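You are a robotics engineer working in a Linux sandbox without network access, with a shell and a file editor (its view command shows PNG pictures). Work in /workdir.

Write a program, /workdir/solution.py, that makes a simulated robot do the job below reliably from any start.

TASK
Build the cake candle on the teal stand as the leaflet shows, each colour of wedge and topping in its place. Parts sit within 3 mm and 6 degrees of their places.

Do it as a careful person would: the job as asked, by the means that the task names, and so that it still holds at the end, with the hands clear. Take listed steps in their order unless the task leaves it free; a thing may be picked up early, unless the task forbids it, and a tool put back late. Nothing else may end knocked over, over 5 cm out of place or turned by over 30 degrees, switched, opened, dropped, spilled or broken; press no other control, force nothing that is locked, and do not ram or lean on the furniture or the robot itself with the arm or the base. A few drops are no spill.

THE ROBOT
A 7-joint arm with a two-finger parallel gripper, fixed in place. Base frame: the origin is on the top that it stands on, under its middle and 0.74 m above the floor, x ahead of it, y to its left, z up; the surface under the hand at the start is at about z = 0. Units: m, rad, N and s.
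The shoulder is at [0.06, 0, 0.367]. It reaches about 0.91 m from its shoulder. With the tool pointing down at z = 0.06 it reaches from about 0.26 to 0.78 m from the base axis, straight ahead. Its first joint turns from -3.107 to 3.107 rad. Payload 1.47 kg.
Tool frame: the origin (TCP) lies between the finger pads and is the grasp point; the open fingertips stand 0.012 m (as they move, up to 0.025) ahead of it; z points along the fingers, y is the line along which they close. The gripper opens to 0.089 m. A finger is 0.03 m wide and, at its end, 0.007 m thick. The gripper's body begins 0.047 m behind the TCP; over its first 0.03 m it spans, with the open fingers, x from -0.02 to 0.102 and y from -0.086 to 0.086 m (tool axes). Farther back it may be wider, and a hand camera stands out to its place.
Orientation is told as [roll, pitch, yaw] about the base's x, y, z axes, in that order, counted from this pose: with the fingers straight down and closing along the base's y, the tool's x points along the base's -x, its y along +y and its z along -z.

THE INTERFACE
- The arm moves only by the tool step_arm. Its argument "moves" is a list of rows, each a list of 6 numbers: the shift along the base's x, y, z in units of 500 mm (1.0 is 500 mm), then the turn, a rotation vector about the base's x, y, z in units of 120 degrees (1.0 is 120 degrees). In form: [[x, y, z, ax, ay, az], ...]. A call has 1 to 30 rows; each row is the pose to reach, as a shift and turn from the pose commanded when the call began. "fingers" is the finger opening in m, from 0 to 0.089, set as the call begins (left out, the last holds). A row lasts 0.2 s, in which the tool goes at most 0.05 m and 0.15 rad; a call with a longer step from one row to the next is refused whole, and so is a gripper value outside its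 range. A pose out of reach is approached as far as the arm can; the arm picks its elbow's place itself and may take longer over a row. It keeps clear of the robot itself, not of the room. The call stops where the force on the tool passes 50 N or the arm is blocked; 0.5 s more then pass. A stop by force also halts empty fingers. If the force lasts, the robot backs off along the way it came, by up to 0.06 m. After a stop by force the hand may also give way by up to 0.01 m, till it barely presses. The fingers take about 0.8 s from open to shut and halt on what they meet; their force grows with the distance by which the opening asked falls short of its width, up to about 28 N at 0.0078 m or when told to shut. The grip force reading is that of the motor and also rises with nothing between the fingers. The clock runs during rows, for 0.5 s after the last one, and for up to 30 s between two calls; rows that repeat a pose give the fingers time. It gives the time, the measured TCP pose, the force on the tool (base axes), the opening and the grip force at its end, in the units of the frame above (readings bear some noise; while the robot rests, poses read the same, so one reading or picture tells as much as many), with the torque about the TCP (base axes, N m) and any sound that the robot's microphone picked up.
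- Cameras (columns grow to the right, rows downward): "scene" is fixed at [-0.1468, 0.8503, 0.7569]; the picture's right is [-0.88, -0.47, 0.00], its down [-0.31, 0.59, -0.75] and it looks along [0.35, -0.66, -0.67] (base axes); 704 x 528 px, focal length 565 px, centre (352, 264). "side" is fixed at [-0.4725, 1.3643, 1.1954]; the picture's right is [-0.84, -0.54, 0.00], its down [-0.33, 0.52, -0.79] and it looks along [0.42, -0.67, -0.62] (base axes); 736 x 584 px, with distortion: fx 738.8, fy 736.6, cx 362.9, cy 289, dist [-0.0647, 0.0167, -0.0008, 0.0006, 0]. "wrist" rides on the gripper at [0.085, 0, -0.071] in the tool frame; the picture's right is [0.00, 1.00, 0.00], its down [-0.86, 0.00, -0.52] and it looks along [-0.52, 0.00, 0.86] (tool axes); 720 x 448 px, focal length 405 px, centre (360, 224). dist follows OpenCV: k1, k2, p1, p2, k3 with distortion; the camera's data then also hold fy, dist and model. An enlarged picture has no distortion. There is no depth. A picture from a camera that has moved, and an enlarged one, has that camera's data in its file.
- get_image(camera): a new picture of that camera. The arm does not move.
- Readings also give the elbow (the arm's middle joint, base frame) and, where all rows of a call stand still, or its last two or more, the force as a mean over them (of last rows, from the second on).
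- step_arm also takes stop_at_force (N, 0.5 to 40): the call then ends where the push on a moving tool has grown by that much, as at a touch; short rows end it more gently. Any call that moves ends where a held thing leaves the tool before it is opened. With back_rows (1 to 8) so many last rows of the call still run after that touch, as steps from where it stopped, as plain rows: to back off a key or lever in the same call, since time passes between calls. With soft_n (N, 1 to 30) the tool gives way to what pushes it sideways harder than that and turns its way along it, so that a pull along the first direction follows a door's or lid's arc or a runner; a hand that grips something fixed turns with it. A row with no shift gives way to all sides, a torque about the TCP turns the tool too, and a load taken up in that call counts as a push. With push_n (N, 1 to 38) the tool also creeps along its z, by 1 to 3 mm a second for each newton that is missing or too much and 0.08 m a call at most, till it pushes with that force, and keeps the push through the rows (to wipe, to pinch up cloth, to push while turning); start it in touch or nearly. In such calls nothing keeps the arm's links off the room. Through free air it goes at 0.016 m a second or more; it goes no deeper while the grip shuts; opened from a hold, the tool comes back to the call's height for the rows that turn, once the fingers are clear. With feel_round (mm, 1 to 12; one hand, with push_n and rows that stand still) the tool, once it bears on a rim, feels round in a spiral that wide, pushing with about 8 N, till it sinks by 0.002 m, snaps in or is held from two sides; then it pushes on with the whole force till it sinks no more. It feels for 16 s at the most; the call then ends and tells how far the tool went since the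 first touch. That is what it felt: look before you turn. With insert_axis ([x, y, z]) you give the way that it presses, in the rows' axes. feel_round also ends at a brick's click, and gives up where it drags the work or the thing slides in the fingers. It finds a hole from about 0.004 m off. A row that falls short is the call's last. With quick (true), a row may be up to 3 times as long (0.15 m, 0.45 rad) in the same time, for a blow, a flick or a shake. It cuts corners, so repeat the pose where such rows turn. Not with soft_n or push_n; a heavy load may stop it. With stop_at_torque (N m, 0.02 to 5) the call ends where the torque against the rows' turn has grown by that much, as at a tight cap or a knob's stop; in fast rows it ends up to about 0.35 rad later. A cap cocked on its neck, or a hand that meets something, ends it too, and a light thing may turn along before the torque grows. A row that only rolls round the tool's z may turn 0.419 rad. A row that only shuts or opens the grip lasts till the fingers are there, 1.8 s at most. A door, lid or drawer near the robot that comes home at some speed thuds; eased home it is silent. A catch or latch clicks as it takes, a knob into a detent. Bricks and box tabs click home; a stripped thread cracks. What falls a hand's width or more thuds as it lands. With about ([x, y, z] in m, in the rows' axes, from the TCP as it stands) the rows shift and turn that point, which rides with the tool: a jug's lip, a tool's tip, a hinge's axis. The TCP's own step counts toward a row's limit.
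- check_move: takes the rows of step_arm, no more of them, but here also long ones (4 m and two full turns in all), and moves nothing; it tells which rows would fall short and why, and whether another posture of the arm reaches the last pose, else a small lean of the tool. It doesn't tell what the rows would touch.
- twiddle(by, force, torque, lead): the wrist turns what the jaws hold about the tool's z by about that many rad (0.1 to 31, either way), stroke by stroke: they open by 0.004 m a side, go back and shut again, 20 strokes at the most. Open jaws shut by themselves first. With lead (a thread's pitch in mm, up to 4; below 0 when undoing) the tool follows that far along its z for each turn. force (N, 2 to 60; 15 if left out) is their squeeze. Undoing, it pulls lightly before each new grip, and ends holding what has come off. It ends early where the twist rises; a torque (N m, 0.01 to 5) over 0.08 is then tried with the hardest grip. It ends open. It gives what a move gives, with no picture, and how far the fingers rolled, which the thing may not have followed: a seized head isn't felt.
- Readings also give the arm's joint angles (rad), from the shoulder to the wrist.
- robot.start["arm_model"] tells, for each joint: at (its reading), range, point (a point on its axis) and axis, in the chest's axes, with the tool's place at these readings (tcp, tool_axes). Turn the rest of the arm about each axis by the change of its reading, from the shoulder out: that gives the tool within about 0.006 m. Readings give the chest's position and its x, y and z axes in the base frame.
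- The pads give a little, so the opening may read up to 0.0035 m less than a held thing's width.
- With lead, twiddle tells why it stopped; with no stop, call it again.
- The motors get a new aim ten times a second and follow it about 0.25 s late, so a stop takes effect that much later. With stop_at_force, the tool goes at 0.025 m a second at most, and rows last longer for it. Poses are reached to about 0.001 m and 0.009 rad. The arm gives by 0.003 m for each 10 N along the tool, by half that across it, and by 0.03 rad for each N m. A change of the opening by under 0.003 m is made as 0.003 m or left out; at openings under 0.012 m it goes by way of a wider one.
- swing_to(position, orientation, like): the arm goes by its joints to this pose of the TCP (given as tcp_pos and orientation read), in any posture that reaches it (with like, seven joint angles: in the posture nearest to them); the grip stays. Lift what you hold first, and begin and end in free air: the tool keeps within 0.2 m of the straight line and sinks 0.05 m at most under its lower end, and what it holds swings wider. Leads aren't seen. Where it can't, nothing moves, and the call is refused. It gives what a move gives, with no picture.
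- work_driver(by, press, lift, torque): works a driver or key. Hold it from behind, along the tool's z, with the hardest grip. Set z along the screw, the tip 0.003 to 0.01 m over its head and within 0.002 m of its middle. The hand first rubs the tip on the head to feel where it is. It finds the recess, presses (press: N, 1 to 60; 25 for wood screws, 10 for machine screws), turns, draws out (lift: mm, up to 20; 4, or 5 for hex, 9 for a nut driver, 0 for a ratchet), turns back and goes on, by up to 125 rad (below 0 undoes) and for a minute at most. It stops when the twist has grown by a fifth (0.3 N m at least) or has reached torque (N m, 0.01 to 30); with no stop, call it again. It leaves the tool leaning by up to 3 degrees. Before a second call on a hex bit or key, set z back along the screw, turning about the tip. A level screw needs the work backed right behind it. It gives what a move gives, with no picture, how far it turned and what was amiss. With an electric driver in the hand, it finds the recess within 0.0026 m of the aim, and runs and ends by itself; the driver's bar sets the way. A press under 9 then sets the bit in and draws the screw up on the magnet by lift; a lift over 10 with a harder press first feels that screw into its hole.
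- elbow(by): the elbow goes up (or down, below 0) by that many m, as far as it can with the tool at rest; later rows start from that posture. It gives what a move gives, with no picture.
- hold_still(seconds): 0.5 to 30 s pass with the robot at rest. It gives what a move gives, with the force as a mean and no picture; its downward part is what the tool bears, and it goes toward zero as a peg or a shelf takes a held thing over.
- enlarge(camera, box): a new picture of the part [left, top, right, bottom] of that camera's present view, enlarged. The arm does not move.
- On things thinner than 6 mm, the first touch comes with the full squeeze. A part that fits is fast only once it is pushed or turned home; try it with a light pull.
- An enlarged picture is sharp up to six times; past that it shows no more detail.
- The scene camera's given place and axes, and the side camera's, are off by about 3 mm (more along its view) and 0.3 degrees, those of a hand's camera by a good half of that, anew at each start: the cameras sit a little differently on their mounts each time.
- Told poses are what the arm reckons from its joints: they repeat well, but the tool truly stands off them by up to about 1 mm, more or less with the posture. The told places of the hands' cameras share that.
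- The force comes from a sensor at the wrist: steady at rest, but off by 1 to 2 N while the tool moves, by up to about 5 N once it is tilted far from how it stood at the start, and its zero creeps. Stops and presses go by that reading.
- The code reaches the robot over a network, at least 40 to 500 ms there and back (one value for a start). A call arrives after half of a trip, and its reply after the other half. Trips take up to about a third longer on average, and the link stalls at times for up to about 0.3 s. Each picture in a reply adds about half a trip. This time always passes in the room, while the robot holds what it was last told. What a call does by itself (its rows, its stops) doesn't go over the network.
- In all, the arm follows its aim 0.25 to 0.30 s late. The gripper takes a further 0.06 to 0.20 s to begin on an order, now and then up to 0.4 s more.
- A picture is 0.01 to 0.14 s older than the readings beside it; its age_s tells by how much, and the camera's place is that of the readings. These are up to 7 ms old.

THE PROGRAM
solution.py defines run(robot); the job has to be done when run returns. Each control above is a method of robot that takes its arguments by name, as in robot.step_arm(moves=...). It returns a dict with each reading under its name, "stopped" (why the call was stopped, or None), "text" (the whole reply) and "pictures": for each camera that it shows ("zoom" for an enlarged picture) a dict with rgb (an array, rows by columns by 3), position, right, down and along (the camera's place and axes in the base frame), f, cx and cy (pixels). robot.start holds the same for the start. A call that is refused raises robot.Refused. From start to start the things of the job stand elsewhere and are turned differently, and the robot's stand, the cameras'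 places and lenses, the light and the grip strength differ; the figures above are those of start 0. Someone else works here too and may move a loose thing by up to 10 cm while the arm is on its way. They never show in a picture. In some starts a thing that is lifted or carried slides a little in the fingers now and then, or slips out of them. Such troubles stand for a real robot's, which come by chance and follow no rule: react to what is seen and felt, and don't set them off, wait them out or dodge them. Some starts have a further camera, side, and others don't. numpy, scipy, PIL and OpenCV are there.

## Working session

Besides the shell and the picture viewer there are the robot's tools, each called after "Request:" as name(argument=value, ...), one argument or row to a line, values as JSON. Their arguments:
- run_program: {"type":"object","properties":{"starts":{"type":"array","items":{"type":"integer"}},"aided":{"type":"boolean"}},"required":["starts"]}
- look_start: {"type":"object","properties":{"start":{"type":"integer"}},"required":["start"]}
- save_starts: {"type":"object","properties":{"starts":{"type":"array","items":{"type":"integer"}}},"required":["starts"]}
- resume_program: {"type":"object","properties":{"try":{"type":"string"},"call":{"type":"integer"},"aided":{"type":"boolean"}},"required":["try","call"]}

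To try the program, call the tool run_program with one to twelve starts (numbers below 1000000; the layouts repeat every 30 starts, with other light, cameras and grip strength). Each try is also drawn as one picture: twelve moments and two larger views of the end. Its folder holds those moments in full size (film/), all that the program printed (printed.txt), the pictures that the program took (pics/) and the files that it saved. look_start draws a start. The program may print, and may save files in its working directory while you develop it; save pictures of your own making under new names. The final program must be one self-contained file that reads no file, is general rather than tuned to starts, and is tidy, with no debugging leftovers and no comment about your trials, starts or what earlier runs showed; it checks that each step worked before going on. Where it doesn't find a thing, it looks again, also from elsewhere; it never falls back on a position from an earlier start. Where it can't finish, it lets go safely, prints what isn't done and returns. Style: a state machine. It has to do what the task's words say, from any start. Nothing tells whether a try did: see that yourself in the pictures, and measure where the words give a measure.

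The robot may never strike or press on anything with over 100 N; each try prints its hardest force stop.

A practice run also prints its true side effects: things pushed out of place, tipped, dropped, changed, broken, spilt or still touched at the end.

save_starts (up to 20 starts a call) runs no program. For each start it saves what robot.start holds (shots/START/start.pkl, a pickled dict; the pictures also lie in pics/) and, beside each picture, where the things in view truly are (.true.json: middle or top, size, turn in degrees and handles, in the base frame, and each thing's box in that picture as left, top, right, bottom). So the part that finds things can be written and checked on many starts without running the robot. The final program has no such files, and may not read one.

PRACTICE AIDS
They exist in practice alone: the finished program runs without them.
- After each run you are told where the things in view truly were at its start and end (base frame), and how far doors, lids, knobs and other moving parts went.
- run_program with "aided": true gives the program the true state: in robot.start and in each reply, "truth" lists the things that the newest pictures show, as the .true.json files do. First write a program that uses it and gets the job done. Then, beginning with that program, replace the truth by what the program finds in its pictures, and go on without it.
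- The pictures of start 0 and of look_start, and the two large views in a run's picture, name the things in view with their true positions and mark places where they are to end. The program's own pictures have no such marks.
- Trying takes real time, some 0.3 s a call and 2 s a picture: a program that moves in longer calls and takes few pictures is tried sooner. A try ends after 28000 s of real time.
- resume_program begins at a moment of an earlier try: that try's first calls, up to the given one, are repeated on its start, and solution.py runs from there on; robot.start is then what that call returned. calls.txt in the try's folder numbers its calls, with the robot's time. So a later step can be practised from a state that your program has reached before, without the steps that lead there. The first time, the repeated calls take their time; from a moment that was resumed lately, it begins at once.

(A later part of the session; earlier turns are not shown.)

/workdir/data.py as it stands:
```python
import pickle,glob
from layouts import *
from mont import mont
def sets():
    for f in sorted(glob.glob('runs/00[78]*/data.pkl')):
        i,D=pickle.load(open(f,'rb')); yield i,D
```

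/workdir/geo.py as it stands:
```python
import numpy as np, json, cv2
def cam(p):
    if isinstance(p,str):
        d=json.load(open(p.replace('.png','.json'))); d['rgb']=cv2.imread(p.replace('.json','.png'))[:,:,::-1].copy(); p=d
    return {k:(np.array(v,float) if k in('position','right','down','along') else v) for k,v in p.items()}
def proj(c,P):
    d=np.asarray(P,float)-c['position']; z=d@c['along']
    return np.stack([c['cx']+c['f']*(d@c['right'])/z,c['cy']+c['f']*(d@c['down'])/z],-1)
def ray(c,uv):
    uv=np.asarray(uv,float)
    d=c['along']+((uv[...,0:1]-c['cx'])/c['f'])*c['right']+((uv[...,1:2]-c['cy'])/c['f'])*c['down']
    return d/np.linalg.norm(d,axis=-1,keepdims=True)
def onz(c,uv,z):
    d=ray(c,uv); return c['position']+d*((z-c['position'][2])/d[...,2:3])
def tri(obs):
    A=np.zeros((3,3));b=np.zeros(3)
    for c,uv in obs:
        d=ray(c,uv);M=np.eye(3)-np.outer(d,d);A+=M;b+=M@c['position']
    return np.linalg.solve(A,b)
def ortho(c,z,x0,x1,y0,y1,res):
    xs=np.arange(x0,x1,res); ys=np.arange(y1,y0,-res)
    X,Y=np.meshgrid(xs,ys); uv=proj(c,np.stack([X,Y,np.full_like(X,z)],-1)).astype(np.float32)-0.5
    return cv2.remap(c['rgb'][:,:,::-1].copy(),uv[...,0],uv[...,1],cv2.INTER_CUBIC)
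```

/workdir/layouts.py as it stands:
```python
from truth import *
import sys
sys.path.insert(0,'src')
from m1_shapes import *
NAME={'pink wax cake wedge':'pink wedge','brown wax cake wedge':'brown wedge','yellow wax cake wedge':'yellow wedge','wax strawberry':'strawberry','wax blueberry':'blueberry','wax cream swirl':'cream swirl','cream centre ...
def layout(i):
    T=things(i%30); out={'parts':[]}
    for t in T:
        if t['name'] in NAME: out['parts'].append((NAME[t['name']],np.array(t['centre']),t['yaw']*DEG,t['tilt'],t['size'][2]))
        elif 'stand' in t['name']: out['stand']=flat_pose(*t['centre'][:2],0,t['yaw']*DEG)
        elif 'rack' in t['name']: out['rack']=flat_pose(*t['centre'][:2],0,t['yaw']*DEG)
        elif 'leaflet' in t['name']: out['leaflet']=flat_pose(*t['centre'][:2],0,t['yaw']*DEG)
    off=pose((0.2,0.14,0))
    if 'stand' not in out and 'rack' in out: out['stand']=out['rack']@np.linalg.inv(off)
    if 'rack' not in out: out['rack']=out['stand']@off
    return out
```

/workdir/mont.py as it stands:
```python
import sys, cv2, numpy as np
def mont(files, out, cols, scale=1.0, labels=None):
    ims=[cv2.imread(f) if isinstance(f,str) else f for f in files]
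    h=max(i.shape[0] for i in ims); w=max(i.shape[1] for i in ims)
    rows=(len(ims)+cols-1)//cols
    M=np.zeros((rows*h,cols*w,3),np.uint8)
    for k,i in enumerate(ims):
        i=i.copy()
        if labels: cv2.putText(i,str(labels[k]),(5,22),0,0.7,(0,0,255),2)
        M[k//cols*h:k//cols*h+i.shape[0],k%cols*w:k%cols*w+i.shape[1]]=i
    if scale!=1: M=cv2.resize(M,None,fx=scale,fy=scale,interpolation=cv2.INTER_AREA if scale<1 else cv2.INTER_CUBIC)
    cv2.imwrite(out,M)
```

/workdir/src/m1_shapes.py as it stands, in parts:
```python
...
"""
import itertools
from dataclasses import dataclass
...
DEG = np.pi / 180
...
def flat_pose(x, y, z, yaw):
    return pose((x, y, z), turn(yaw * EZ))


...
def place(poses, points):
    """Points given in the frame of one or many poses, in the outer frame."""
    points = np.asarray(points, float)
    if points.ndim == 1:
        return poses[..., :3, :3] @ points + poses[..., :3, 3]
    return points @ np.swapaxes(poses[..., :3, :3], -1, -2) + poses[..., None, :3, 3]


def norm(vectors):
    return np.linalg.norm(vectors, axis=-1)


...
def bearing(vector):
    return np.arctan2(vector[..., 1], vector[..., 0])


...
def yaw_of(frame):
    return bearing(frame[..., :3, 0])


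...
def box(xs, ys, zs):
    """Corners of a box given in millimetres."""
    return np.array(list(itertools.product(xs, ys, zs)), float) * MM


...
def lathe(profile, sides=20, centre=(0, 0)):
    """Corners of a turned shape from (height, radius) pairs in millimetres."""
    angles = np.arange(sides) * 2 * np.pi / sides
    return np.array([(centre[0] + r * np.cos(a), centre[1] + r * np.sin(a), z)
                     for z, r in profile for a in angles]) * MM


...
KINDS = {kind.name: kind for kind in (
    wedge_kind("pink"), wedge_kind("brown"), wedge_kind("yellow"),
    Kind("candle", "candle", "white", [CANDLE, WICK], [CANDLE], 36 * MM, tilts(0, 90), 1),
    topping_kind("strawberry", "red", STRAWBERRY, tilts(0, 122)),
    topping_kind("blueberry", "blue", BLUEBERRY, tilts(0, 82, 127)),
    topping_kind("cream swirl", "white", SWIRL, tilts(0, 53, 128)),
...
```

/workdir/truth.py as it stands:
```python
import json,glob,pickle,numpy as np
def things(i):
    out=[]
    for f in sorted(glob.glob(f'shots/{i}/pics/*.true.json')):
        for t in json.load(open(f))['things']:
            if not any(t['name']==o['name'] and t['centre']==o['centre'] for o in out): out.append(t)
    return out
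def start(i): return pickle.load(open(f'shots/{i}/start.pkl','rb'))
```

View /workdir/tmp/a.png

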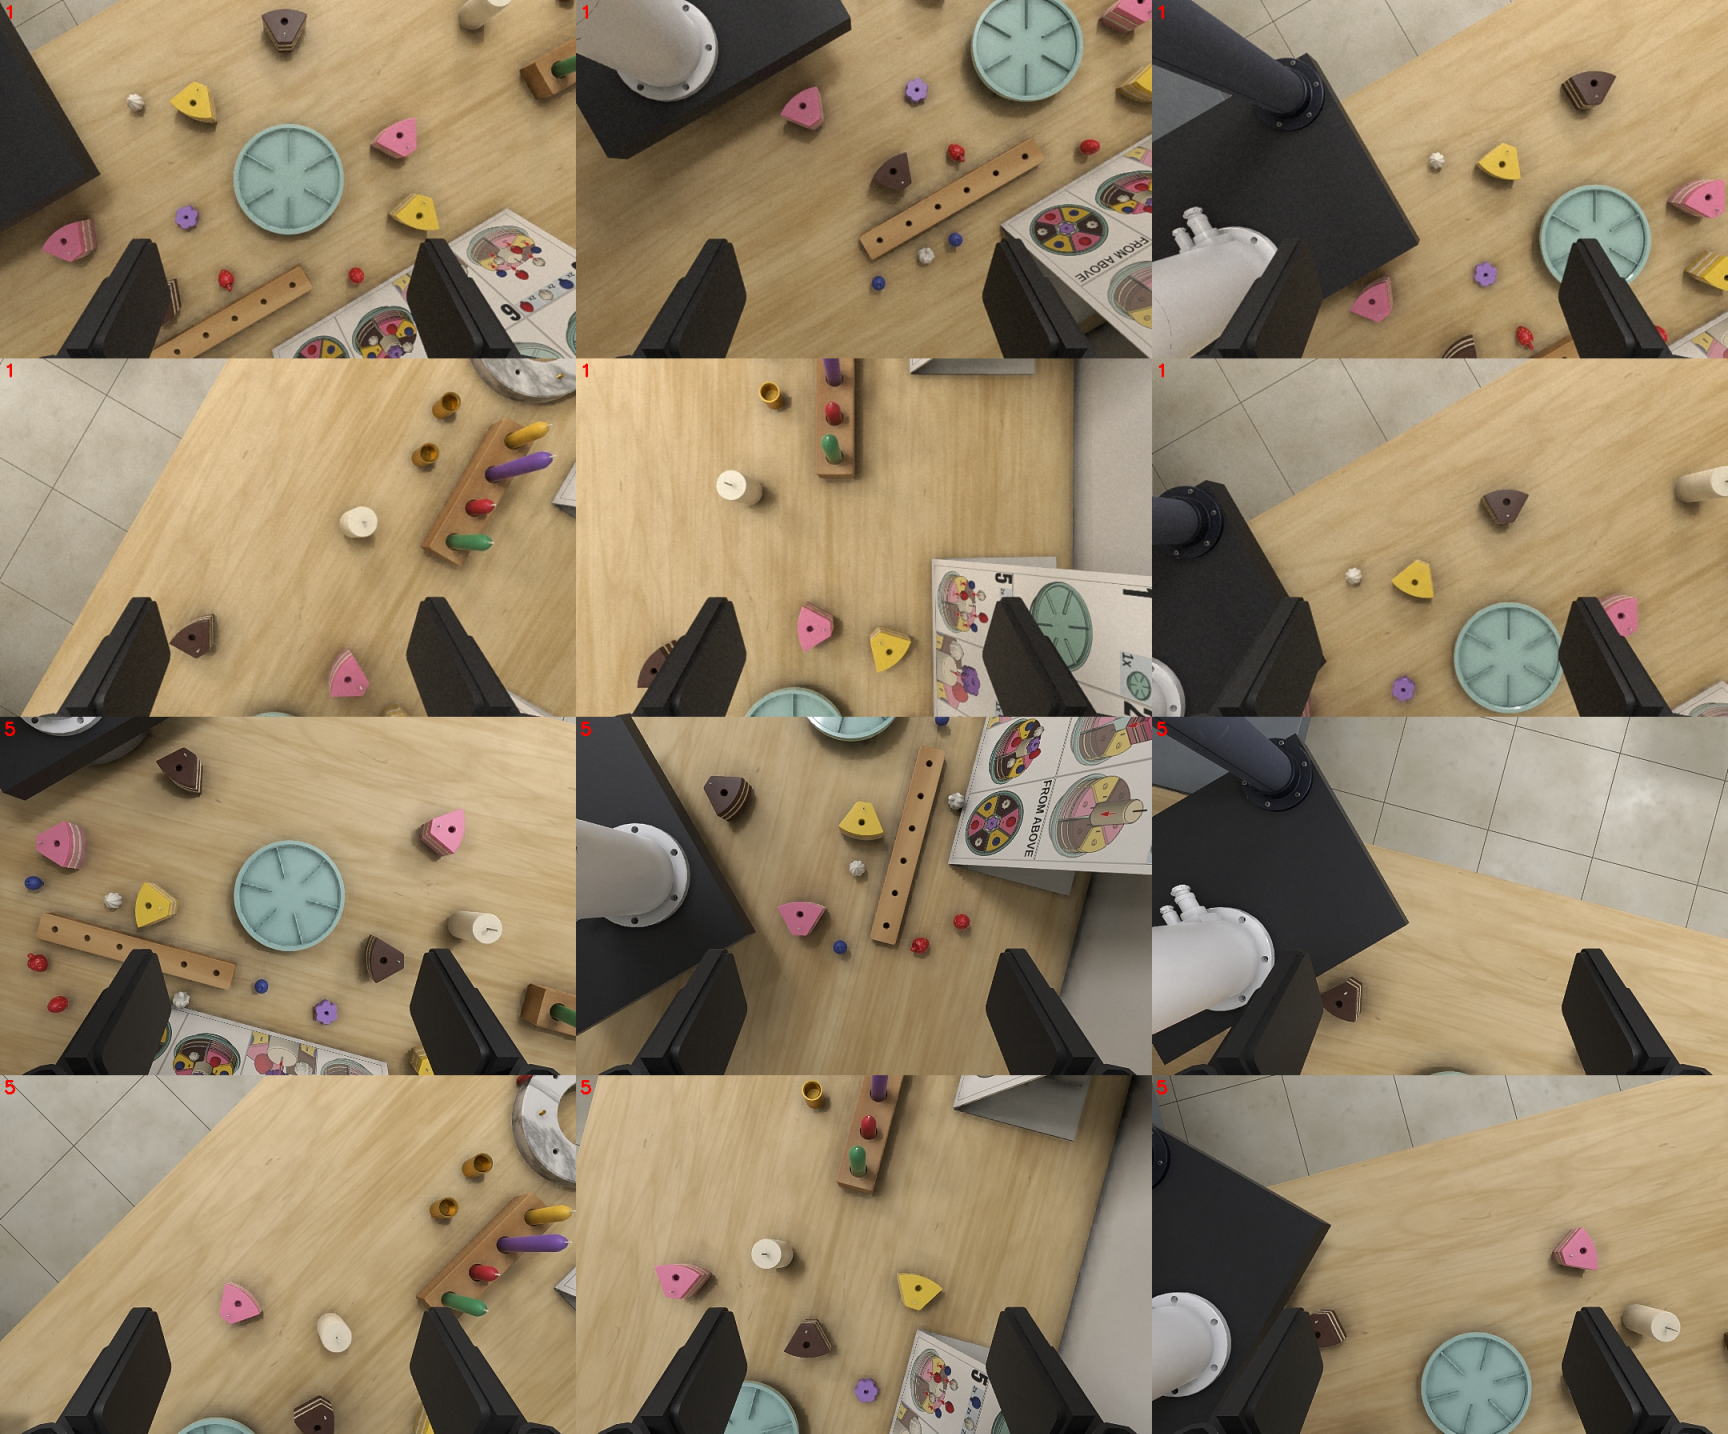

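```bash
cd /workdir && cat > tmp/a.py <<'E'
import sys; sys.path.insert(0,'.')
from data import *
import cv2
ims=[];lab=[]
for i,D in sets():
    if i in(10,18):
        for d in D:
            if d['tag'] not in('survey','scene','cal'): ims.append(d['pic']['rgb'][:,:,::-1]); lab.append('%d %s'%(i,d['tag']))
mont(ims[2:],'tmp/b.png',4,0.66,lab[2:])
log,S=pickle.load(open('runs/006_start1/log.pkl','rb'))
print(type(log), [ (k if isinstance(k,str) else k[0]) for k in log][:80])
E
python3 tmp/a.py; cat v2.py
```

```text
from geo import *; from mont import mont
import pickle
log,S=pickle.load(open('runs/006_start1/log.pkl','rb'))
def plane(C,o,eu,ev,hu,hv,res,st,gam=0.7):
    us=np.arange(-hu,hu,res); vs=np.arange(-hv,hv,res)
    U,V=np.meshgrid(us,vs); uv=proj(C,np.array(o)+U[...,None]*np.array(eu)+V[...,None]*np.array(ev)).astype(np.float32)-.5
    im=cv2.remap(C['rgb'][:,:,::-1].copy(),uv[...,0],uv[...,1],cv2.INTER_CUBIC); im=(255*(im/255.)**gam).astype(np.uint8)
    for g in np.arange(-40,40)*st:
        i=int(round((g-us[0])/res)); j=int(round((g-vs[0])/res)); col=(0,0,255) if abs(g)<1e-6 else (0,255,0)
        if 0<=i<im.shape[1]: im[::5,i]=col
        if 0<=j<im.shape[0]: im[j,::5]=col
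    return im
if __name__=='__main__':
    a=np.radians(-51); e=np.array([np.cos(a),np.sin(a),0]); f=np.array([np.sin(a),-np.cos(a),0])
    ims=[plane(S['stand'],[.27,.43,.036],[1,0,0],[0,-1,0],.09,.09,.00025,.01),plane(S['wedge'],[.104,.371,.04],e,f,.036,.036,.0001,.005)]
    C=S['wedge_side']; ims.append(plane(C,C['p']+C['R'][:,2]*.025,C['R'][:,1],C['R'][:,2],.036,.036,.0001,.005))
    mont(ims,'tmp/a.png',3)
    ims=[]
    for n in('swirl','blue','straw'):
        C=S[n+'_side']; ims.append(plane(C,C['p']+C['R'][:,2]*.02,C['R'][:,1],C['R'][:,2],.02,.022,.0001,.005))
    ims.append(plane(S['swirl'],[.055,.289,.012],[1,0,0],[0,-1,0],.02,.022,.0001,.005))
    ims.append(plane(S['rack'],[.41,.255,.018],[1,0,0],[0,-1,0],.02,.022,.0001,.005))
    mont(ims,'tmp/b.png',5)
    mont([S[n]['rgb'][:,:,::-1] for n in('wedge_held','swirl_held','blue_held','straw_held','stand2','flower')],'tmp/c.png',3,.9)Traceback (most recent call last):
  File "/workdir/tmp/a.py", line 11, in <module>
    print(type(log), [ (k if isinstance(k,str) else k[0]) for k in log][:80])
                                                    ~^^^
KeyError: 0
```

View /workdir/tmp/b.png

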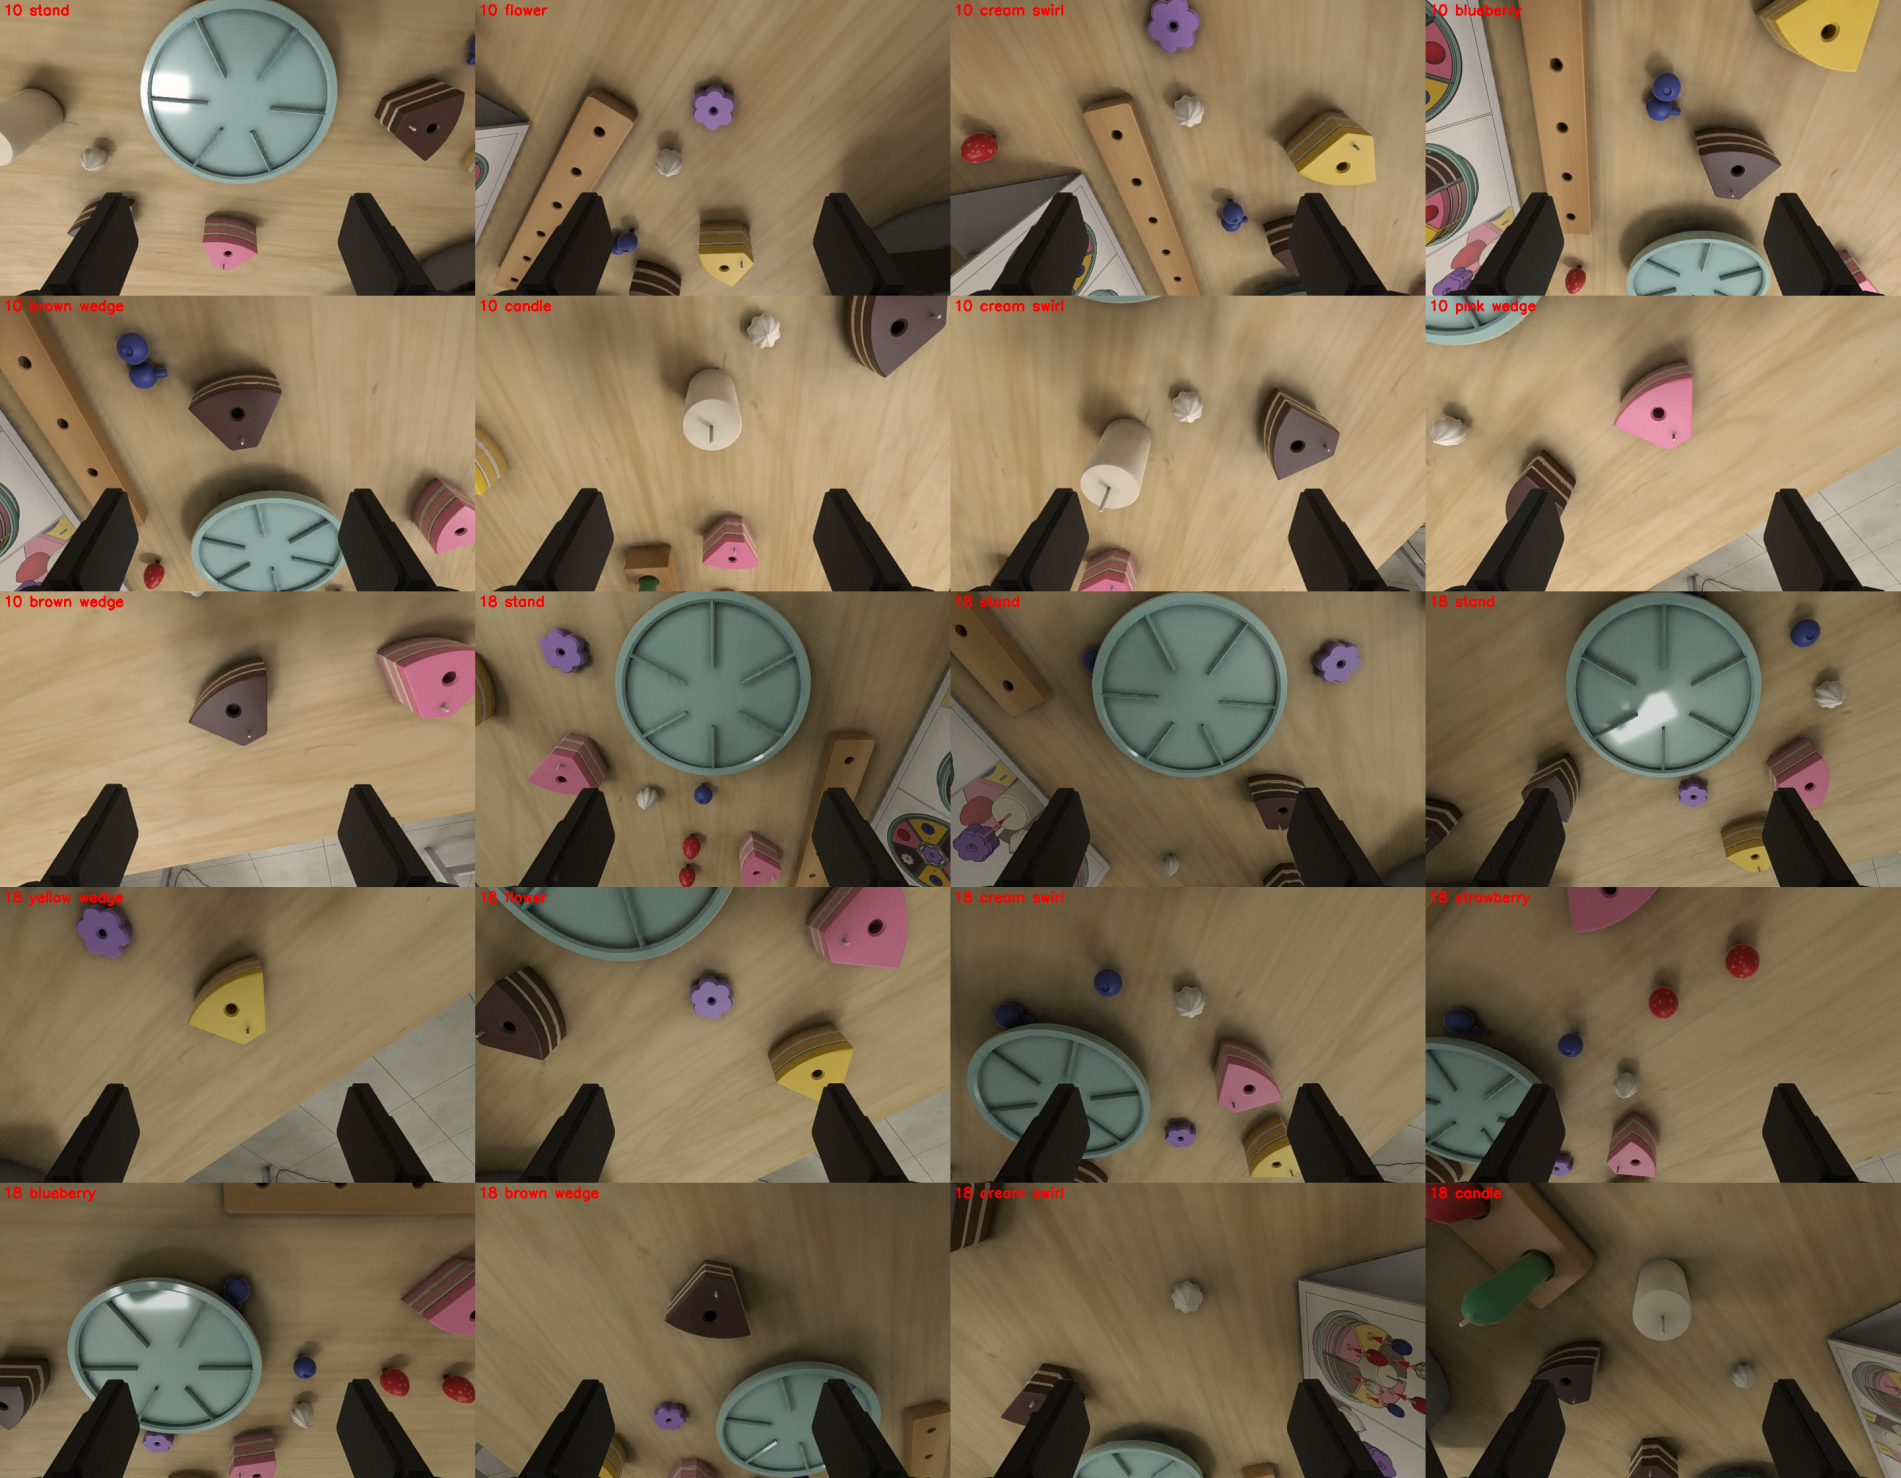

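```bash
cd /workdir
cat > tmp/a.py <<'E'
import sys; sys.path.insert(0,'.')
from layouts import *
B=np.array([.06,0,0])
for i in range(30):
    l=layout(i); S=l['stand']; Si=np.linalg.inv(S)
    P=np.array([p[1] for p in l['parts']]); az=bearing(P-B)/DEG; r=norm((P-B)[:,:2]); loc=place(Si,P); b=place(Si,B); t=np.array(start(i)['tcp_pos'])
    print(i,len(P),'az %4d %4d r %.2f %.2f | stand az %4d r %.2f yaw %4d | base loc %.2f %.2f | x %.2f %.2f y %.2f %.2f | tcp az %d r %.2f z %.2f locy %.2f'%(az.min(),az.max(),r.min(),r.max(),bearing(S[:3,3]-B)/DEG,norm(S[:3,3]-B),yaw_of(S)/DEG,b[0],b[1],loc[:,0].min(),loc[:,0].max(),loc[:,1].min(),loc[:,1].max(),bearing(t-B)/DEG,norm((t-B)[:2]),t[2],place(Si,t)[1]), 'side' in start(i)['pictures'])
E
python3 tmp/a.py; cat colstat.py | head -40
```

```text
0 14 az  -36   77 r 0.13 0.57 | stand az   40 r 0.28 yaw  -89 | base loc 0.18 -0.21 | x -0.38 0.37 y -0.15 0.29 | tcp az -11 r 0.40 z 0.33 locy 0.19 True
1 14 az    9   90 r 0.17 0.81 | stand az   63 r 0.48 yaw  -89 | base loc 0.43 -0.21 | x -0.37 0.36 y -0.22 0.20 | tcp az 76 r 0.41 z 0.29 locy -0.12 True
2 14 az    8   80 r 0.22 0.78 | stand az   66 r 0.52 yaw  -89 | base loc 0.48 -0.21 | x -0.28 0.43 y -0.14 0.27 | tcp az 31 r 0.44 z 0.34 locy 0.16 True
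3 14 az  -35   49 r 0.20 0.81 | stand az   22 r 0.47 yaw -135 | base loc 0.44 -0.18 | x -0.30 0.39 y -0.21 0.24 | tcp az 41 r 0.49 z 0.36 locy -0.15 True
4 14 az  -51   37 r 0.20 0.70 | stand az   11 r 0.41 yaw -135 | base loc 0.34 -0.23 | x -0.26 0.39 y -0.18 0.24 | tcp az 48 r 0.42 z 0.28 locy -0.26 True
5 14 az  -52   42 r 0.15 0.71 | stand az   17 r 0.38 yaw -135 | base loc 0.34 -0.18 | x -0.27 0.37 y -0.15 0.25 | tcp az -27 r 0.41 z 0.33 locy 0.21 True
6 14 az    9   86 r 0.28 0.78 | stand az   69 r 0.46 yaw  -89 | base loc 0.43 -0.16 | x -0.35 0.38 y -0.14 0.25 | tcp az 52 r 0.49 z 0.34 locy 0.14 True
7 14 az  -55   54 r 0.17 0.75 | stand az   17 r 0.38 yaw -135 | base loc 0.34 -0.18 | x -0.40 0.40 y -0.26 0.20 | tcp az -18 r 0.41 z 0.32 locy 0.19 True
8 14 az  -71   39 r 0.14 0.68 | stand az    1 r 0.33 yaw -135 | base loc 0.24 -0.23 | x -0.33 0.38 y -0.19 0.23 | tcp az -20 r 0.42 z 0.34 locy 0.15 True
9 14 az  -59   32 r 0.13 0.65 | stand az   11 r 0.41 yaw -135 | base loc 0.34 -0.23 | x -0.29 0.43 y -0.17 0.28 | tcp az 30 r 0.41 z 0.33 locy -0.12 True
10 14 az  -55   37 r 0.21 0.73 | stand az   11 r 0.41 yaw -135 | base loc 0.34 -0.23 | x -0.37 0.39 y -0.18 0.26 | tcp az 47 r 0.36 z 0.26 locy -0.25 True
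11 14 az  -45   50 r 0.13 0.79 | stand az   28 r 0.46 yaw -135 | base loc 0.44 -0.13 | x -0.31 0.44 y -0.19 0.20 | tcp az -14 r 0.40 z 0.32 locy 0.22 True
12 14 az  -37   53 r 0.18 0.77 | stand az   28 r 0.46 yaw -135 | base loc 0.44 -0.13 | x -0.29 0.41 y -0.19 0.14 | tcp az 63 r 0.33 z 0.32 locy -0.23 True
13 14 az    1   96 r 0.24 0.76 | stand az   71 r 0.51 yaw  -89 | base loc 0.48 -0.16 | x -0.25 0.47 y -0.22 0.28 | tcp az 93 r 0.37 z 0.35 locy -0.18 True
14 14 az  -82    1 r 0.15 0.82 | stand az  -31 r 0.43 yaw -179 | base loc 0.36 -0.23 | x -0.31 0.30 y -0.24 0.32 | tcp az -67 r 0.50 z 0.27 locy 0.24 True
15 14 az   24   83 r 0.21 0.75 | stand az   66 r 0.52 yaw  -89 | base loc 0.48 -0.21 | x -0.25 0.36 y -0.16 0.16 | tcp az 87 r 0.45 z 0.34 locy -0.19 True
16 14 az  -11   82 r 0.17 0.72 | stand az   61 r 0.43 yaw  -89 | base loc 0.38 -0.21 | x -0.31 0.44 y -0.17 0.23 | tcp az 72 r 0.50 z 0.31 locy -0.06 True
17 14 az   -2   85 r 0.16 0.80 | stand az   61 r 0.43 yaw  -89 | base loc 0.38 -0.21 | x -0.34 0.40 y -0.18 0.25 | tcp az 54 r 0.35 z 0.34 locy -0.00 True
18 14 az  -52   28 r 0.20 0.84 | stand az  -22 r 0.46 yaw  -45 | base loc -0.43 -0.18 | x -0.34 0.30 y -0.23 0.24 | tcp az -49 r 0.36 z 0.28 locy -0.20 True
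19 14 az  -36   43 r 0.18 0.84 | stand az   24 r 0.52 yaw -135 | base loc 0.49 -0.18 | x -0.34 0.43 y -0.17 0.21 | tcp az 35 r 0.48 z 0.27 locy -0.10 True
20 14 az  -34   53 r 0.26 0.76 | stand az   30 r 0.50 yaw -135 | base loc 0.49 -0.13 | x -0.23 0.42 y -0.23 0.26 | tcp az -12 r 0.40 z 0.30 locy 0.21 True
21 14 az  -41   25 r 0.21 0.81 | stand az  -22 r 0.46 yaw  -45 | base loc -0.43 -0.18 | x -0.35 0.37 y -0.15 0.14 | tcp az -51 r 0.39 z 0.27 locy -0.22 True
22 14 az    8   84 r 0.24 0.78 | stand az   63 r 0.48 yaw  -89 | base loc 0.43 -0.21 | x -0.27 0.40 y -0.16 0.29 | tcp az 77 r 0.39 z 0.33 locy -0.13 True
23 14 az  -45   40 r 0.18 0.65 | stand az   14 r 0.45 yaw -135 | base loc 0.39 -0.23 | x -0.23 0.39 y -0.20 0.18 | tcp az -31 r 0.41 z 0.35 locy 0.17 True
24 14 az  -45   34 r 0.21 0.75 | stand az   10 r 0.41 yaw -135 | base loc 0.34 -0.23 | x -0.31 0.34 y -0.17 0.28 | tcp az -50 r 0.42 z 0.28 locy 0.19 True
25 14 az   -7   87 r 0.18 0.76 | stand az   61 r 0.43 yaw  -89 | base loc 0.38 -0.21 | x -0.32 0.43 y -0.18 0.29 | tcp az 59 r 0.47 z 0.27 locy 0.03 True
26 14 az   13   85 r 0.19 0.78 | stand az   66 r 0.52 yaw  -89 | base loc 0.48 -0.21 | x -0.26 0.39 y -0.18 0.24 | tcp az 26 r 0.34 z 0.32 locy 0.09 True
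27 14 az  -48   43 r 0.19 0.73 | stand az   17 r 0.49 yaw -135 | base loc 0.44 -0.23 | x -0.22 0.45 y -0.22 0.14 | tcp az -24 r 0.48 z 0.26 locy 0.22 True
28 14 az    4   92 r 0.25 0.80 | stand az   63 r 0.48 yaw  -89 | base loc 0.43 -0.21 | x -0.30 0.41 y -0.24 0.32 | tcp az 51 r 0.44 z 0.32 locy 0.07 True
29 14 az  -32   38 r 0.15 0.76 | stand az   20 r 0.43 yaw -135 | base loc 0.39 -0.18 | x -0.37 0.34 y -0.15 0.26 | tcp az -22 r 0.44 z 0.27 locy 0.23 True
from layouts import *
from geo import *
from mont import mont
S={}
for i in range(30):
    L=layout(i); st=start(i)
    for cn in('wrist','scene'):
        c=cam(st['pictures'][cn]); im=cv2.GaussianBlur(c['rgb'].astype(np.float32),(0,0),0.8); H,W,_=im.shape
        lg=np.log(im+4); a=lg[...,0]-lg[...,1]; b=lg[...,1]-lg[...,2]; v=lg[...,1]
        w=(a>0.05)&(a<0.4)&(b>0.2)&(b<0.7)&(v>np.log(60))
        ref=np.array([np.median(x[w]) for x in(a,b,v)])
        if cn=='wrist': print(i,ref.round(2),end=' | ')
        F=np.stack([a,b,v],-1)-ref
        ok=np.ones((H,W),bool)
        if cn=='wrist': ok[280:]=0
        def add(n,pts,er=3):
            if ((pts-c['position'])@c['along']).min()<0.05: return
            m=np.zeros((H,W),np.uint8); cv2.fillConvexPoly(m,cv2.convexHull(proj(c,pts).round().astype(np.int32)),1)
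            m=cv2.erode(m,np.ones((er*2+1,)*2,np.uint8))>0; f=F[m&ok]
            if len(f)>5: S.setdefault((cn,n),[]).append(f[np.random.randint(len(f),size=60)])
        for n,p,yaw,tilt,h in L['parts']:
            if tilt>5: continue
            T=flat_pose(p[0],p[1],0,yaw); add(n,place(T,KINDS[n].painted[0]),2 if cn=='scene' else 3)
            if n=='yellow wedge' and cn=='wrist':
                pass
        add('stand',place(L['stand'],lathe([(36,78)])))
        add('rack',place(L['rack'],box((-150,150),(-20,20),(18,))))
        for k in range(8):
            p=place(L['stand'],[np.random.uniform(-.4,.4),np.random.uniform(-.2,.18),0])
            if min(norm(p[:2]-q[1][:2]) for q in L['parts'])>.07 and norm(p-L['stand'][:3,3])>.12 and norm(p)>.3 and cn=='wrist': add('wood',p+box((-15,15),(-15,15),(0,)))
col={'pink':(180,105,255),'brown':(30,50,110),'yellow':(0,200,230),'strawberry':(0,0,255),'blueberry':(255,0,0),'swirl':(150,150,150),'candle':(0,160,0),'flower':(200,0,160),'stand':(180,180,60),'rack':(0,110,255),'wood':(0,0,0)}
ims=[]
for cn,ax in(('wrist',(0,1)),('scene',(0,1)),('wrist',(2,1)),('wrist',(2,0))):
    im=np.full((600,600,3),255,np.uint8); sc=220; ox=200 if ax[0]==0 else 420; oy=320
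    for g in np.arange(-2,2.1,.25):
        cv2.line(im,(int(ox+g*sc),0),(int(ox+g*sc),600),(225,)*3 if g else (150,)*3); cv2.line(im,(0,int(oy-g*sc)),(600,int(oy-g*sc)),(225,)*3 if g else (150,)*3)
    for (k,n),f in S.items():
        if k!=cn: continue
        f=np.vstack(f); c=[v for kk,v in col.items() if kk in n][0]
        im[np.clip((oy-f[:,ax[1]]*sc).astype(int),0,599),np.clip((ox+f[:,ax[0]]*sc).astype(int),0,599)]=c
```

```bash
cd /workdir && cat > colstat2.py <<'E'
from data import *
from geo import *
import cv2
S={}
for i,D in sets():
    L=layout(i); refs=[]
    for d in D:
        if d['tag'] in('scene','cal'): continue
        c=cam(d['pic']); im=cv2.GaussianBlur(c['rgb'].astype(np.float32),(0,0),0.8); H,W,_=im.shape
        lg=np.log(im+4); a=lg[...,0]-lg[...,1]; b=lg[...,1]-lg[...,2]; v=lg[...,1]
        w=(a>0.03)&(a<0.35)&(b>0.2)&(b<0.6)&(v>np.log(60))
        ref=np.array([np.median(x[w]) for x in(a,b,v)]); refs.append(ref)
        F=np.stack([a,b,v],-1)-ref
        w=(np.abs(F[...,0])<.06)&(np.abs(F[...,1]+.15*F[...,2])<.1)&(F[...,2]>-1)
        s=lambda x:cv2.resize(cv2.GaussianBlur(cv2.resize(x.astype(np.float32),(90,56),interpolation=cv2.INTER_AREA),(0,0),3),(W,H))
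        loc=s(w*F[...,2])/(s(w)+1e-2); F=np.dstack([F,F[...,2]-loc])
        ok=np.ones((H,W),bool); ok[280:]=0
        def add(n,pts,er=2,k=60):
            if ((pts-c['position'])@c['along']).min()<0.05: return
            m=np.zeros((H,W),np.uint8); cv2.fillConvexPoly(m,cv2.convexHull(proj(c,pts).round().astype(np.int32)),1)
            m=cv2.erode(m,np.ones((er*2+1,)*2,np.uint8))>0; f=F[m&ok]
            if len(f)>5: S.setdefault(n,[]).append(f[np.random.randint(len(f),size=k)])
        for n,p,yaw,tilt,h in L['parts']:
            if tilt>5: continue
            T=flat_pose(p[0],p[1],0,yaw); pts=KINDS[n].painted[0]
            if 'wedge' in n: pts=pts[pts[:,2]>.035]
            if n=='candle': add('candleside',place(T,pts)); pts=pts[pts[:,2]>.071]
            add(n,place(T,pts))
        add('stand',place(L['stand'],lathe([(36,78)])))
        add('rack',place(L['rack'],box((-150,150),(-20,20),(18,))))
        for k in range(8):
            p=place(L['stand'],[np.random.uniform(-.35,.45),np.random.uniform(-.2,.18),0])
            q=place(np.linalg.inv(L['rack']),p)
            if min(norm(p[:2]-q[1][:2]) for q in L['parts'])>.07 and norm(p-L['stand'][:3,3])>.12 and norm(p)>.25 and (abs(q[0])>.19 or abs(q[1])>.06): add('wood',p+box((-15,15),(-15,15),(0,)))
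    refs=np.array(refs); print(i,refs.mean(0).round(2),refs.std(0).round(3))
S={n:np.vstack(f) for n,f in S.items()}
pickle.dump(S,open('tmp/col.pkl','wb'))
col={'candleside':(120,255,120),'pink':(180,105,255),'brown':(30,50,110),'yellow':(0,200,230),'strawberry':(0,0,255),'blueberry':(255,0,0),'swirl':(150,150,150),'candle':(0,120,0),'flower':(200,0,160),'stand':(180,180,60),'rack':(0,110,255),'wood':(0,0,0)}
ims=[]
for ax,sc,ox,oy in(((0,1),260,170,260),((0,1),900,300,300),((3,1),300,480,300),((3,0),300,480,400),((2,1),300,480,300),((2,0),300,480,400)):
    im=np.full((640,640,3),255,np.uint8)
    for g in np.arange(-2,2.1,.25 if sc<500 else .1):
        cv2.line(im,(int(ox+g*sc),0),(int(ox+g*sc),640),(225,)*3 if abs(g)>1e-6 else (150,)*3); cv2.line(im,(0,int(oy-g*sc)),(640,int(oy-g*sc)),(225,)*3 if abs(g)>1e-6 else (150,)*3)
    for n,f in sorted(S.items(),key=lambda x:x[0]!='candleside'):
        f=f[np.random.randint(len(f),size=4000)]; c=[v for kk,v in col.items() if kk in n][0]
        im[np.clip((oy-f[:,ax[1]]*sc).astype(int),0,639),np.clip((ox+f[:,ax[0]]*sc).astype(int),0,639)]=c
    ims.append(im)
mont(ims,'tmp/a.png',3,labels=['a,b','a,b zoom .1','vloc,b','vloc,a','v,b','v,a'])
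for n,f in S.items(): print(n,len(f),np.percentile(f,[10,50,90],axis=0).T.round(2).tolist())
E
python3 colstat2.py
```

```text
1 [0.16 0.32 5.02] [0.007 0.016 0.096]
5 [0.14 0.29 4.98] [0.009 0.013 0.113]
7 [0.13 0.31 4.96] [0.008 0.015 0.1  ]
10 [0.15 0.3  5.01] [0.007 0.015 0.083]
14 [0.14 0.3  5.02] [0.006 0.012 0.087]
16 [0.15 0.29 5.01] [0.006 0.016 0.089]
18 [0.14 0.34 4.7 ] [0.009 0.016 0.102]
19 [0.18 0.36 5.26] [0.012 0.009 0.087]
24 [0.15 0.34 4.96] [0.007 0.012 0.107]
pink wedge 4440 [[0.27, 0.38, 0.43], [-0.51, -0.48, -0.43], [-0.43, -0.22, -0.05], [-0.26, -0.14, -0.01]]
cream swirl 3120 [[-0.1, -0.08, -0.04], [-0.23, -0.2, -0.11], [-0.25, 0.06, 0.3], [-0.12, 0.2, 0.42]]
yellow wedge 4020 [[-0.03, 0.02, 0.03], [0.35, 0.6, 0.68], [0.02, 0.15, 0.29], [0.15, 0.26, 0.4]]
brown wedge 4620 [[-0.0, 0.1, 0.19], [-0.26, -0.19, -0.1], [-1.16, -0.82, -0.43], [-0.93, -0.7, -0.4]]
candleside 2460 [[-0.1, -0.05, 0.01], [-0.19, -0.11, 0.0], [-0.39, 0.04, 0.31], [-0.15, 0.13, 0.38]]
candle 1920 [[-0.1, -0.09, -0.08], [-0.2, -0.18, -0.16], [0.14, 0.27, 0.35], [0.2, 0.33, 0.42]]
flower 2040 [[0.04, 0.11, 0.13], [-0.75, -0.72, -0.63], [-0.63, -0.29, -0.06], [-0.53, -0.2, -0.1]]
stand 4440 [[-0.34, -0.31, -0.28], [-0.28, -0.26, -0.23], [-0.21, 0.1, 0.25], [-0.07, 0.2, 0.63]]
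wood 3780 [[-0.02, -0.0, 0.02], [-0.04, -0.01, 0.04], [-0.06, 0.05, 0.14], [-0.04, 0.01, 0.05]]
strawberry 2220 [[0.71, 1.03, 1.22], [-0.34, -0.2, 0.0], [-1.5, -1.24, -0.78], [-1.41, -1.15, -0.7]]
rack 3300 [[0.06, 0.1, 0.14], [0.04, 0.09, 0.16], [-0.42, -0.17, 0.03], [-0.11, 0.04, 0.17]]
blueberry 2580 [[-0.27, -0.23, -0.09], [-0.88, -0.82, -0.58], [-1.11, -0.86, -0.58], [-0.99, -0.73, -0.47]]
```

View /workdir/tmp/a.png

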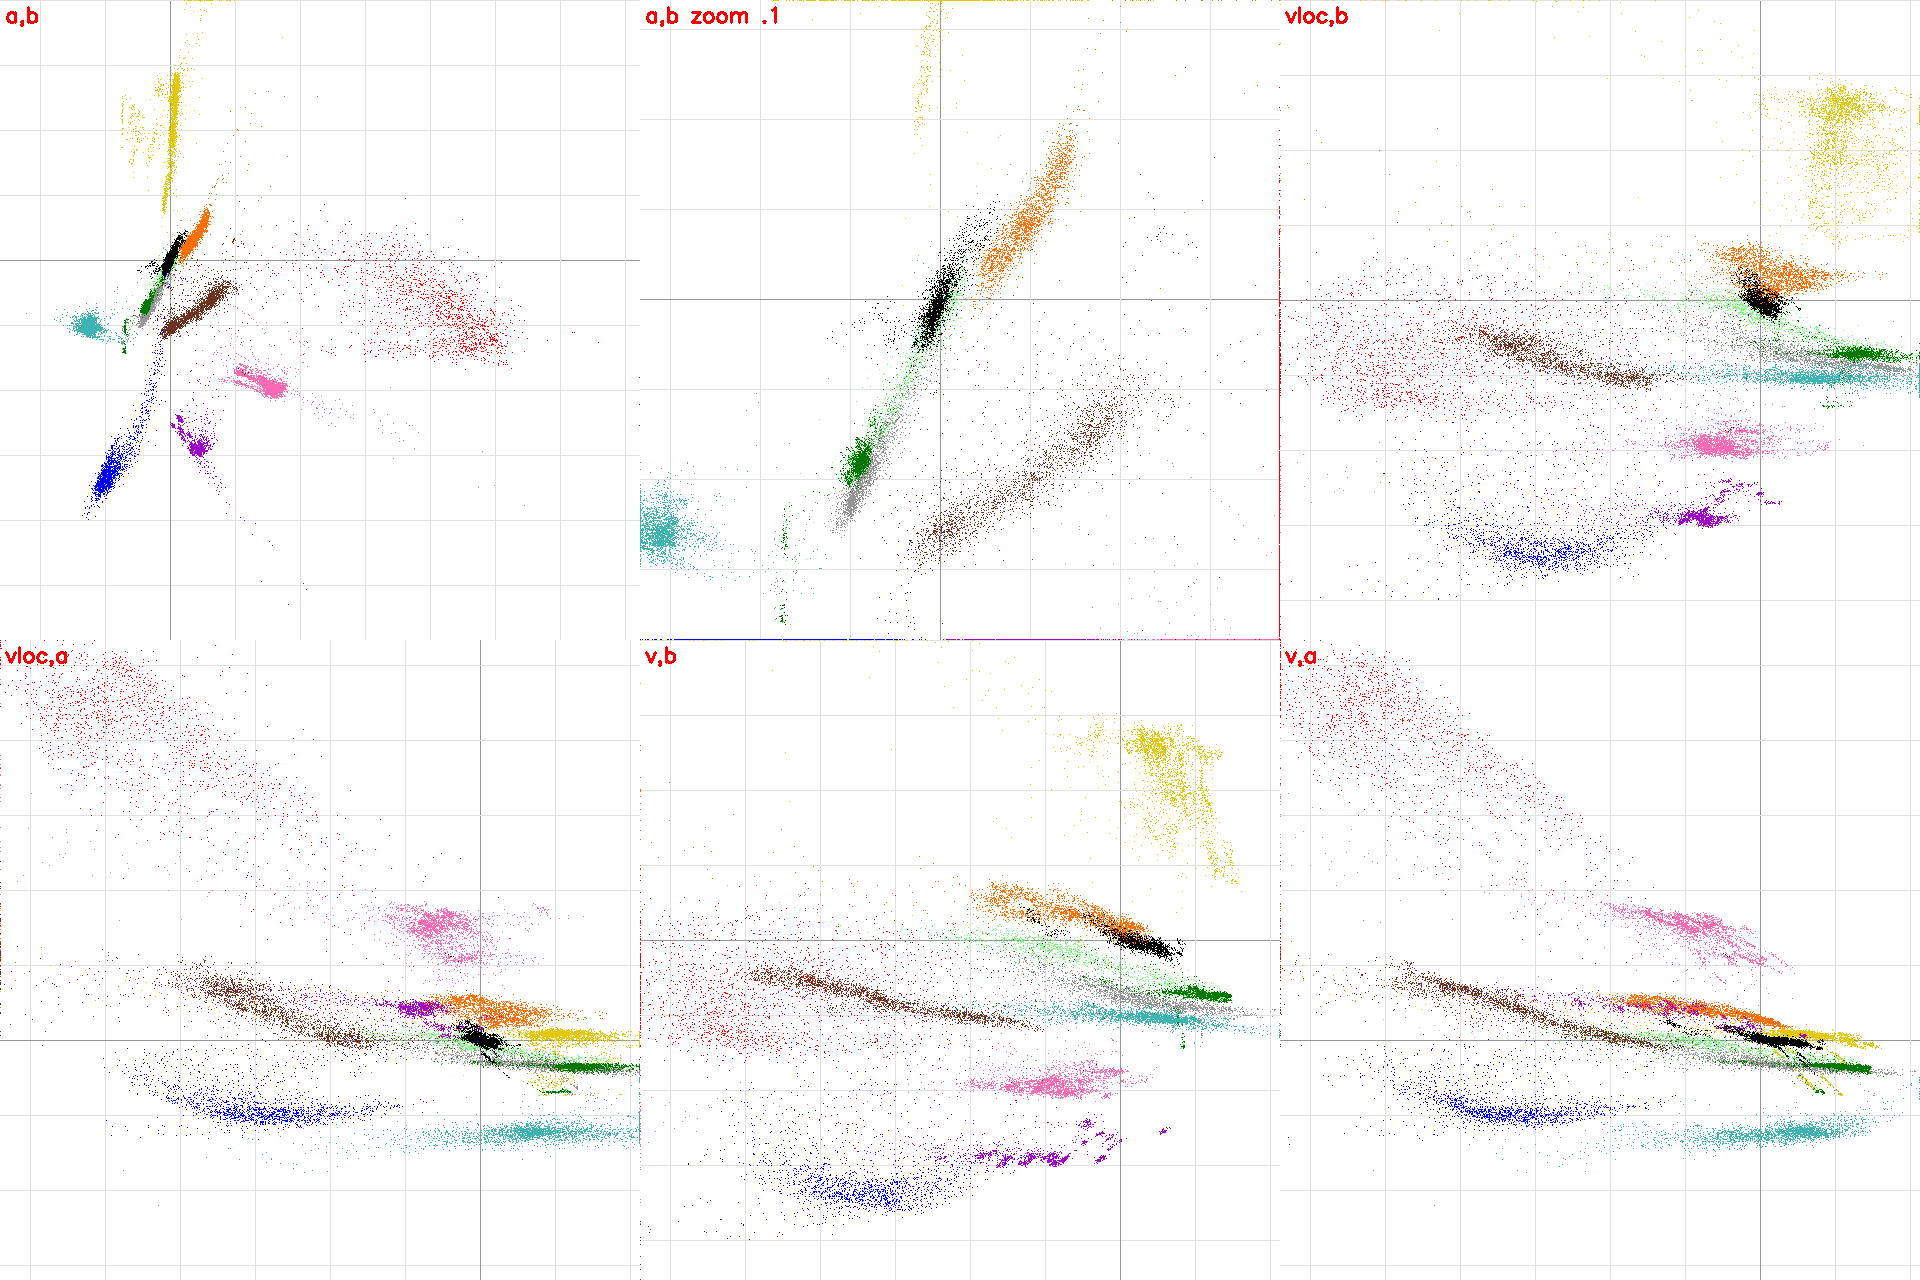

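```bash
cd /workdir && cat > src/m3_view.py <<'E'


# ---------------------------------------------------------------- pictures

# Each colour is a line from lit to shaded in (log R/G, log G/B, log G), counted
# from the colour of the table in the same picture, with its spread about that line.
SHADES = {
    "wood": (0.030, [(-0.03, -0.06, 0.3), (0, 0, 0), (0.05, 0.12, -0.5), (0.08, 0.17, -1.2)]),
    "rack": (0.025, [(0.06, 0.02, 0.15), (0.15, 0.19, -0.55), (0.2, 0.24, -1.1)]),
    "white": (0.035, [(-0.14, -0.3, 0.5), (-0.09, -0.19, 0.2), (-0.02, -0.05, -0.45),
                      (-0.11, -0.25, -0.6), (-0.11, -0.25, 0.1)]),
    "black": (0.055, [(-0.15, -0.33, -0.8), (-0.08, -0.2, -1.6), (0, -0.15, -3)]),
    "brown": (0.040, [(-0.02, -0.28, -0.3), (0.2, -0.12, -1.15), (0.27, -0.02, -1.7)]),
    "pink": (0.060, [(0.2, -0.42, 0.2), (0.42, -0.5, -0.3), (0.45, -0.3, -0.9)]),
    "yellow": (0.045, [(-0.03, 0.22, 0.35), (0.03, 0.66, 0.1), (0.09, 0.75, -0.6)]),
    "red": (0.120, [(0.75, -0.15, -0.8), (1.25, -0.3, -1.5), (1.0, 0, -2.3)]),
    "blue": (0.070, [(-0.12, -0.62, -0.5), (-0.28, -0.88, -0.9), (-0.15, -0.65, -1.8)]),
    "purple": (0.050, [(0.02, -0.6, 0.1), (0.12, -0.73, -0.3), (0.16, -0.62, -1.1)]),
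    "teal": (0.045, [(-0.25, -0.28, 0.5), (-0.32, -0.26, 0.1), (-0.34, -0.2, -1.0)]),
}
COLOURS = list(SHADES) + ["other"]
SHADE_LOW = np.array([-0.8, -1.3, -3.0])
SHADE_STEP = np.array([0.0125, 0.0125, 0.1])
SHADE_CELLS = np.array([192, 192, 40])


@functools.cache
def colour_table():
    """The number of the nearest colour for each cell of the colour space."""
    scale = np.array([1, 0.75, 0.2], np.float32)
    cells = (np.indices(SHADE_CELLS).reshape(3, -1).T + 0.5) * SHADE_STEP + SHADE_LOW
    cells = cells.astype(np.float32) * scale
    least = np.full(len(cells), 5.0, np.float32)
    table = np.full(len(cells), COLOURS.index("other"), np.uint8)
    for number, (spread, line) in enumerate(SHADES.values()):
        for start, end in itertools.pairwise(np.array(line, np.float32) * scale):
            share = np.clip((cells - start) @ (end - start) / norm(end - start) ** 2, 0, 1)
            distance = norm(cells - start - share[:, None] * (end - start)) / spread
            table[distance < least] = number
            least = np.minimum(least, distance)
    return table.reshape(SHADE_CELLS)


def label_colours(rgb):
    """The number of the colour of each pixel."""
    smooth = cv2.GaussianBlur(rgb.astype(np.float32), (0, 0), 0.8)
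    red, green, blue = np.moveaxis(np.log(smooth + 4), 2, 0)
    shades = np.dstack([red - green, green - blue, green])
    some = shades[::4, ::4].reshape(-1, 3)
    wooden = np.all((some > (0.03, 0.2, 4.0)) & (some < (0.3, 0.58, 5.5)), 1)
    shades -= np.median(some[wooden], 0) if wooden.sum() > 200 else (0.15, 0.32, 5.0)
    clipped = smooth[..., 0] > 247
    shades[clipped, 0] = np.maximum(shades[clipped, 0], np.minimum(shades[clipped, 1] / 2, 0))
    cell = np.clip(((shades - SHADE_LOW) / SHADE_STEP).astype(int), 0, SHADE_CELLS - 1)
    return colour_table()[cell[..., 0], cell[..., 1], cell[..., 2]]
E
sed -i 's/^import itertools/import functools\nimport itertools/' src/m1_shapes.py
cat > build.sh <<'E'
#!/bin/bash
cd /workdir; cat src/m[0-9]*.py > ${1:-lib.py}
E
chmod +x build.sh; ./build.sh
cat > dev.py <<'E'
from data import *
from lib import *
import lib, time
PAL=np.array([(150,190,220),(0,110,255),(255,255,255),(0,0,0),(30,50,110),(200,140,255),(0,230,230),(0,0,255),(255,0,0),(200,0,160),(180,180,60),(0,255,0)],np.uint8)
E
cat > tmp/a.py <<'E'
import sys; sys.path.insert(0,'.')
from dev import *
ims=[];lab=[]
t=time.time(); colour_table(); print(time.time()-t)
for i,D in sets():
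    ds=[d for d in D if d['tag']=='survey']
    for d in (ds[1],ds[4]) if i in(18,19,10,14) else ():
        t=time.time(); l=label_colours(d['pic']['rgb']); ims+= [d['pic']['rgb'][:,:,::-1],PAL[l]]; lab+=[i,i]
print(time.time()-t)
mont(ims,'tmp/a.png',4,0.68,lab)
E
python3 tmp/a.py
```

```text
1.6734368801116943
0.047267913818359375
```

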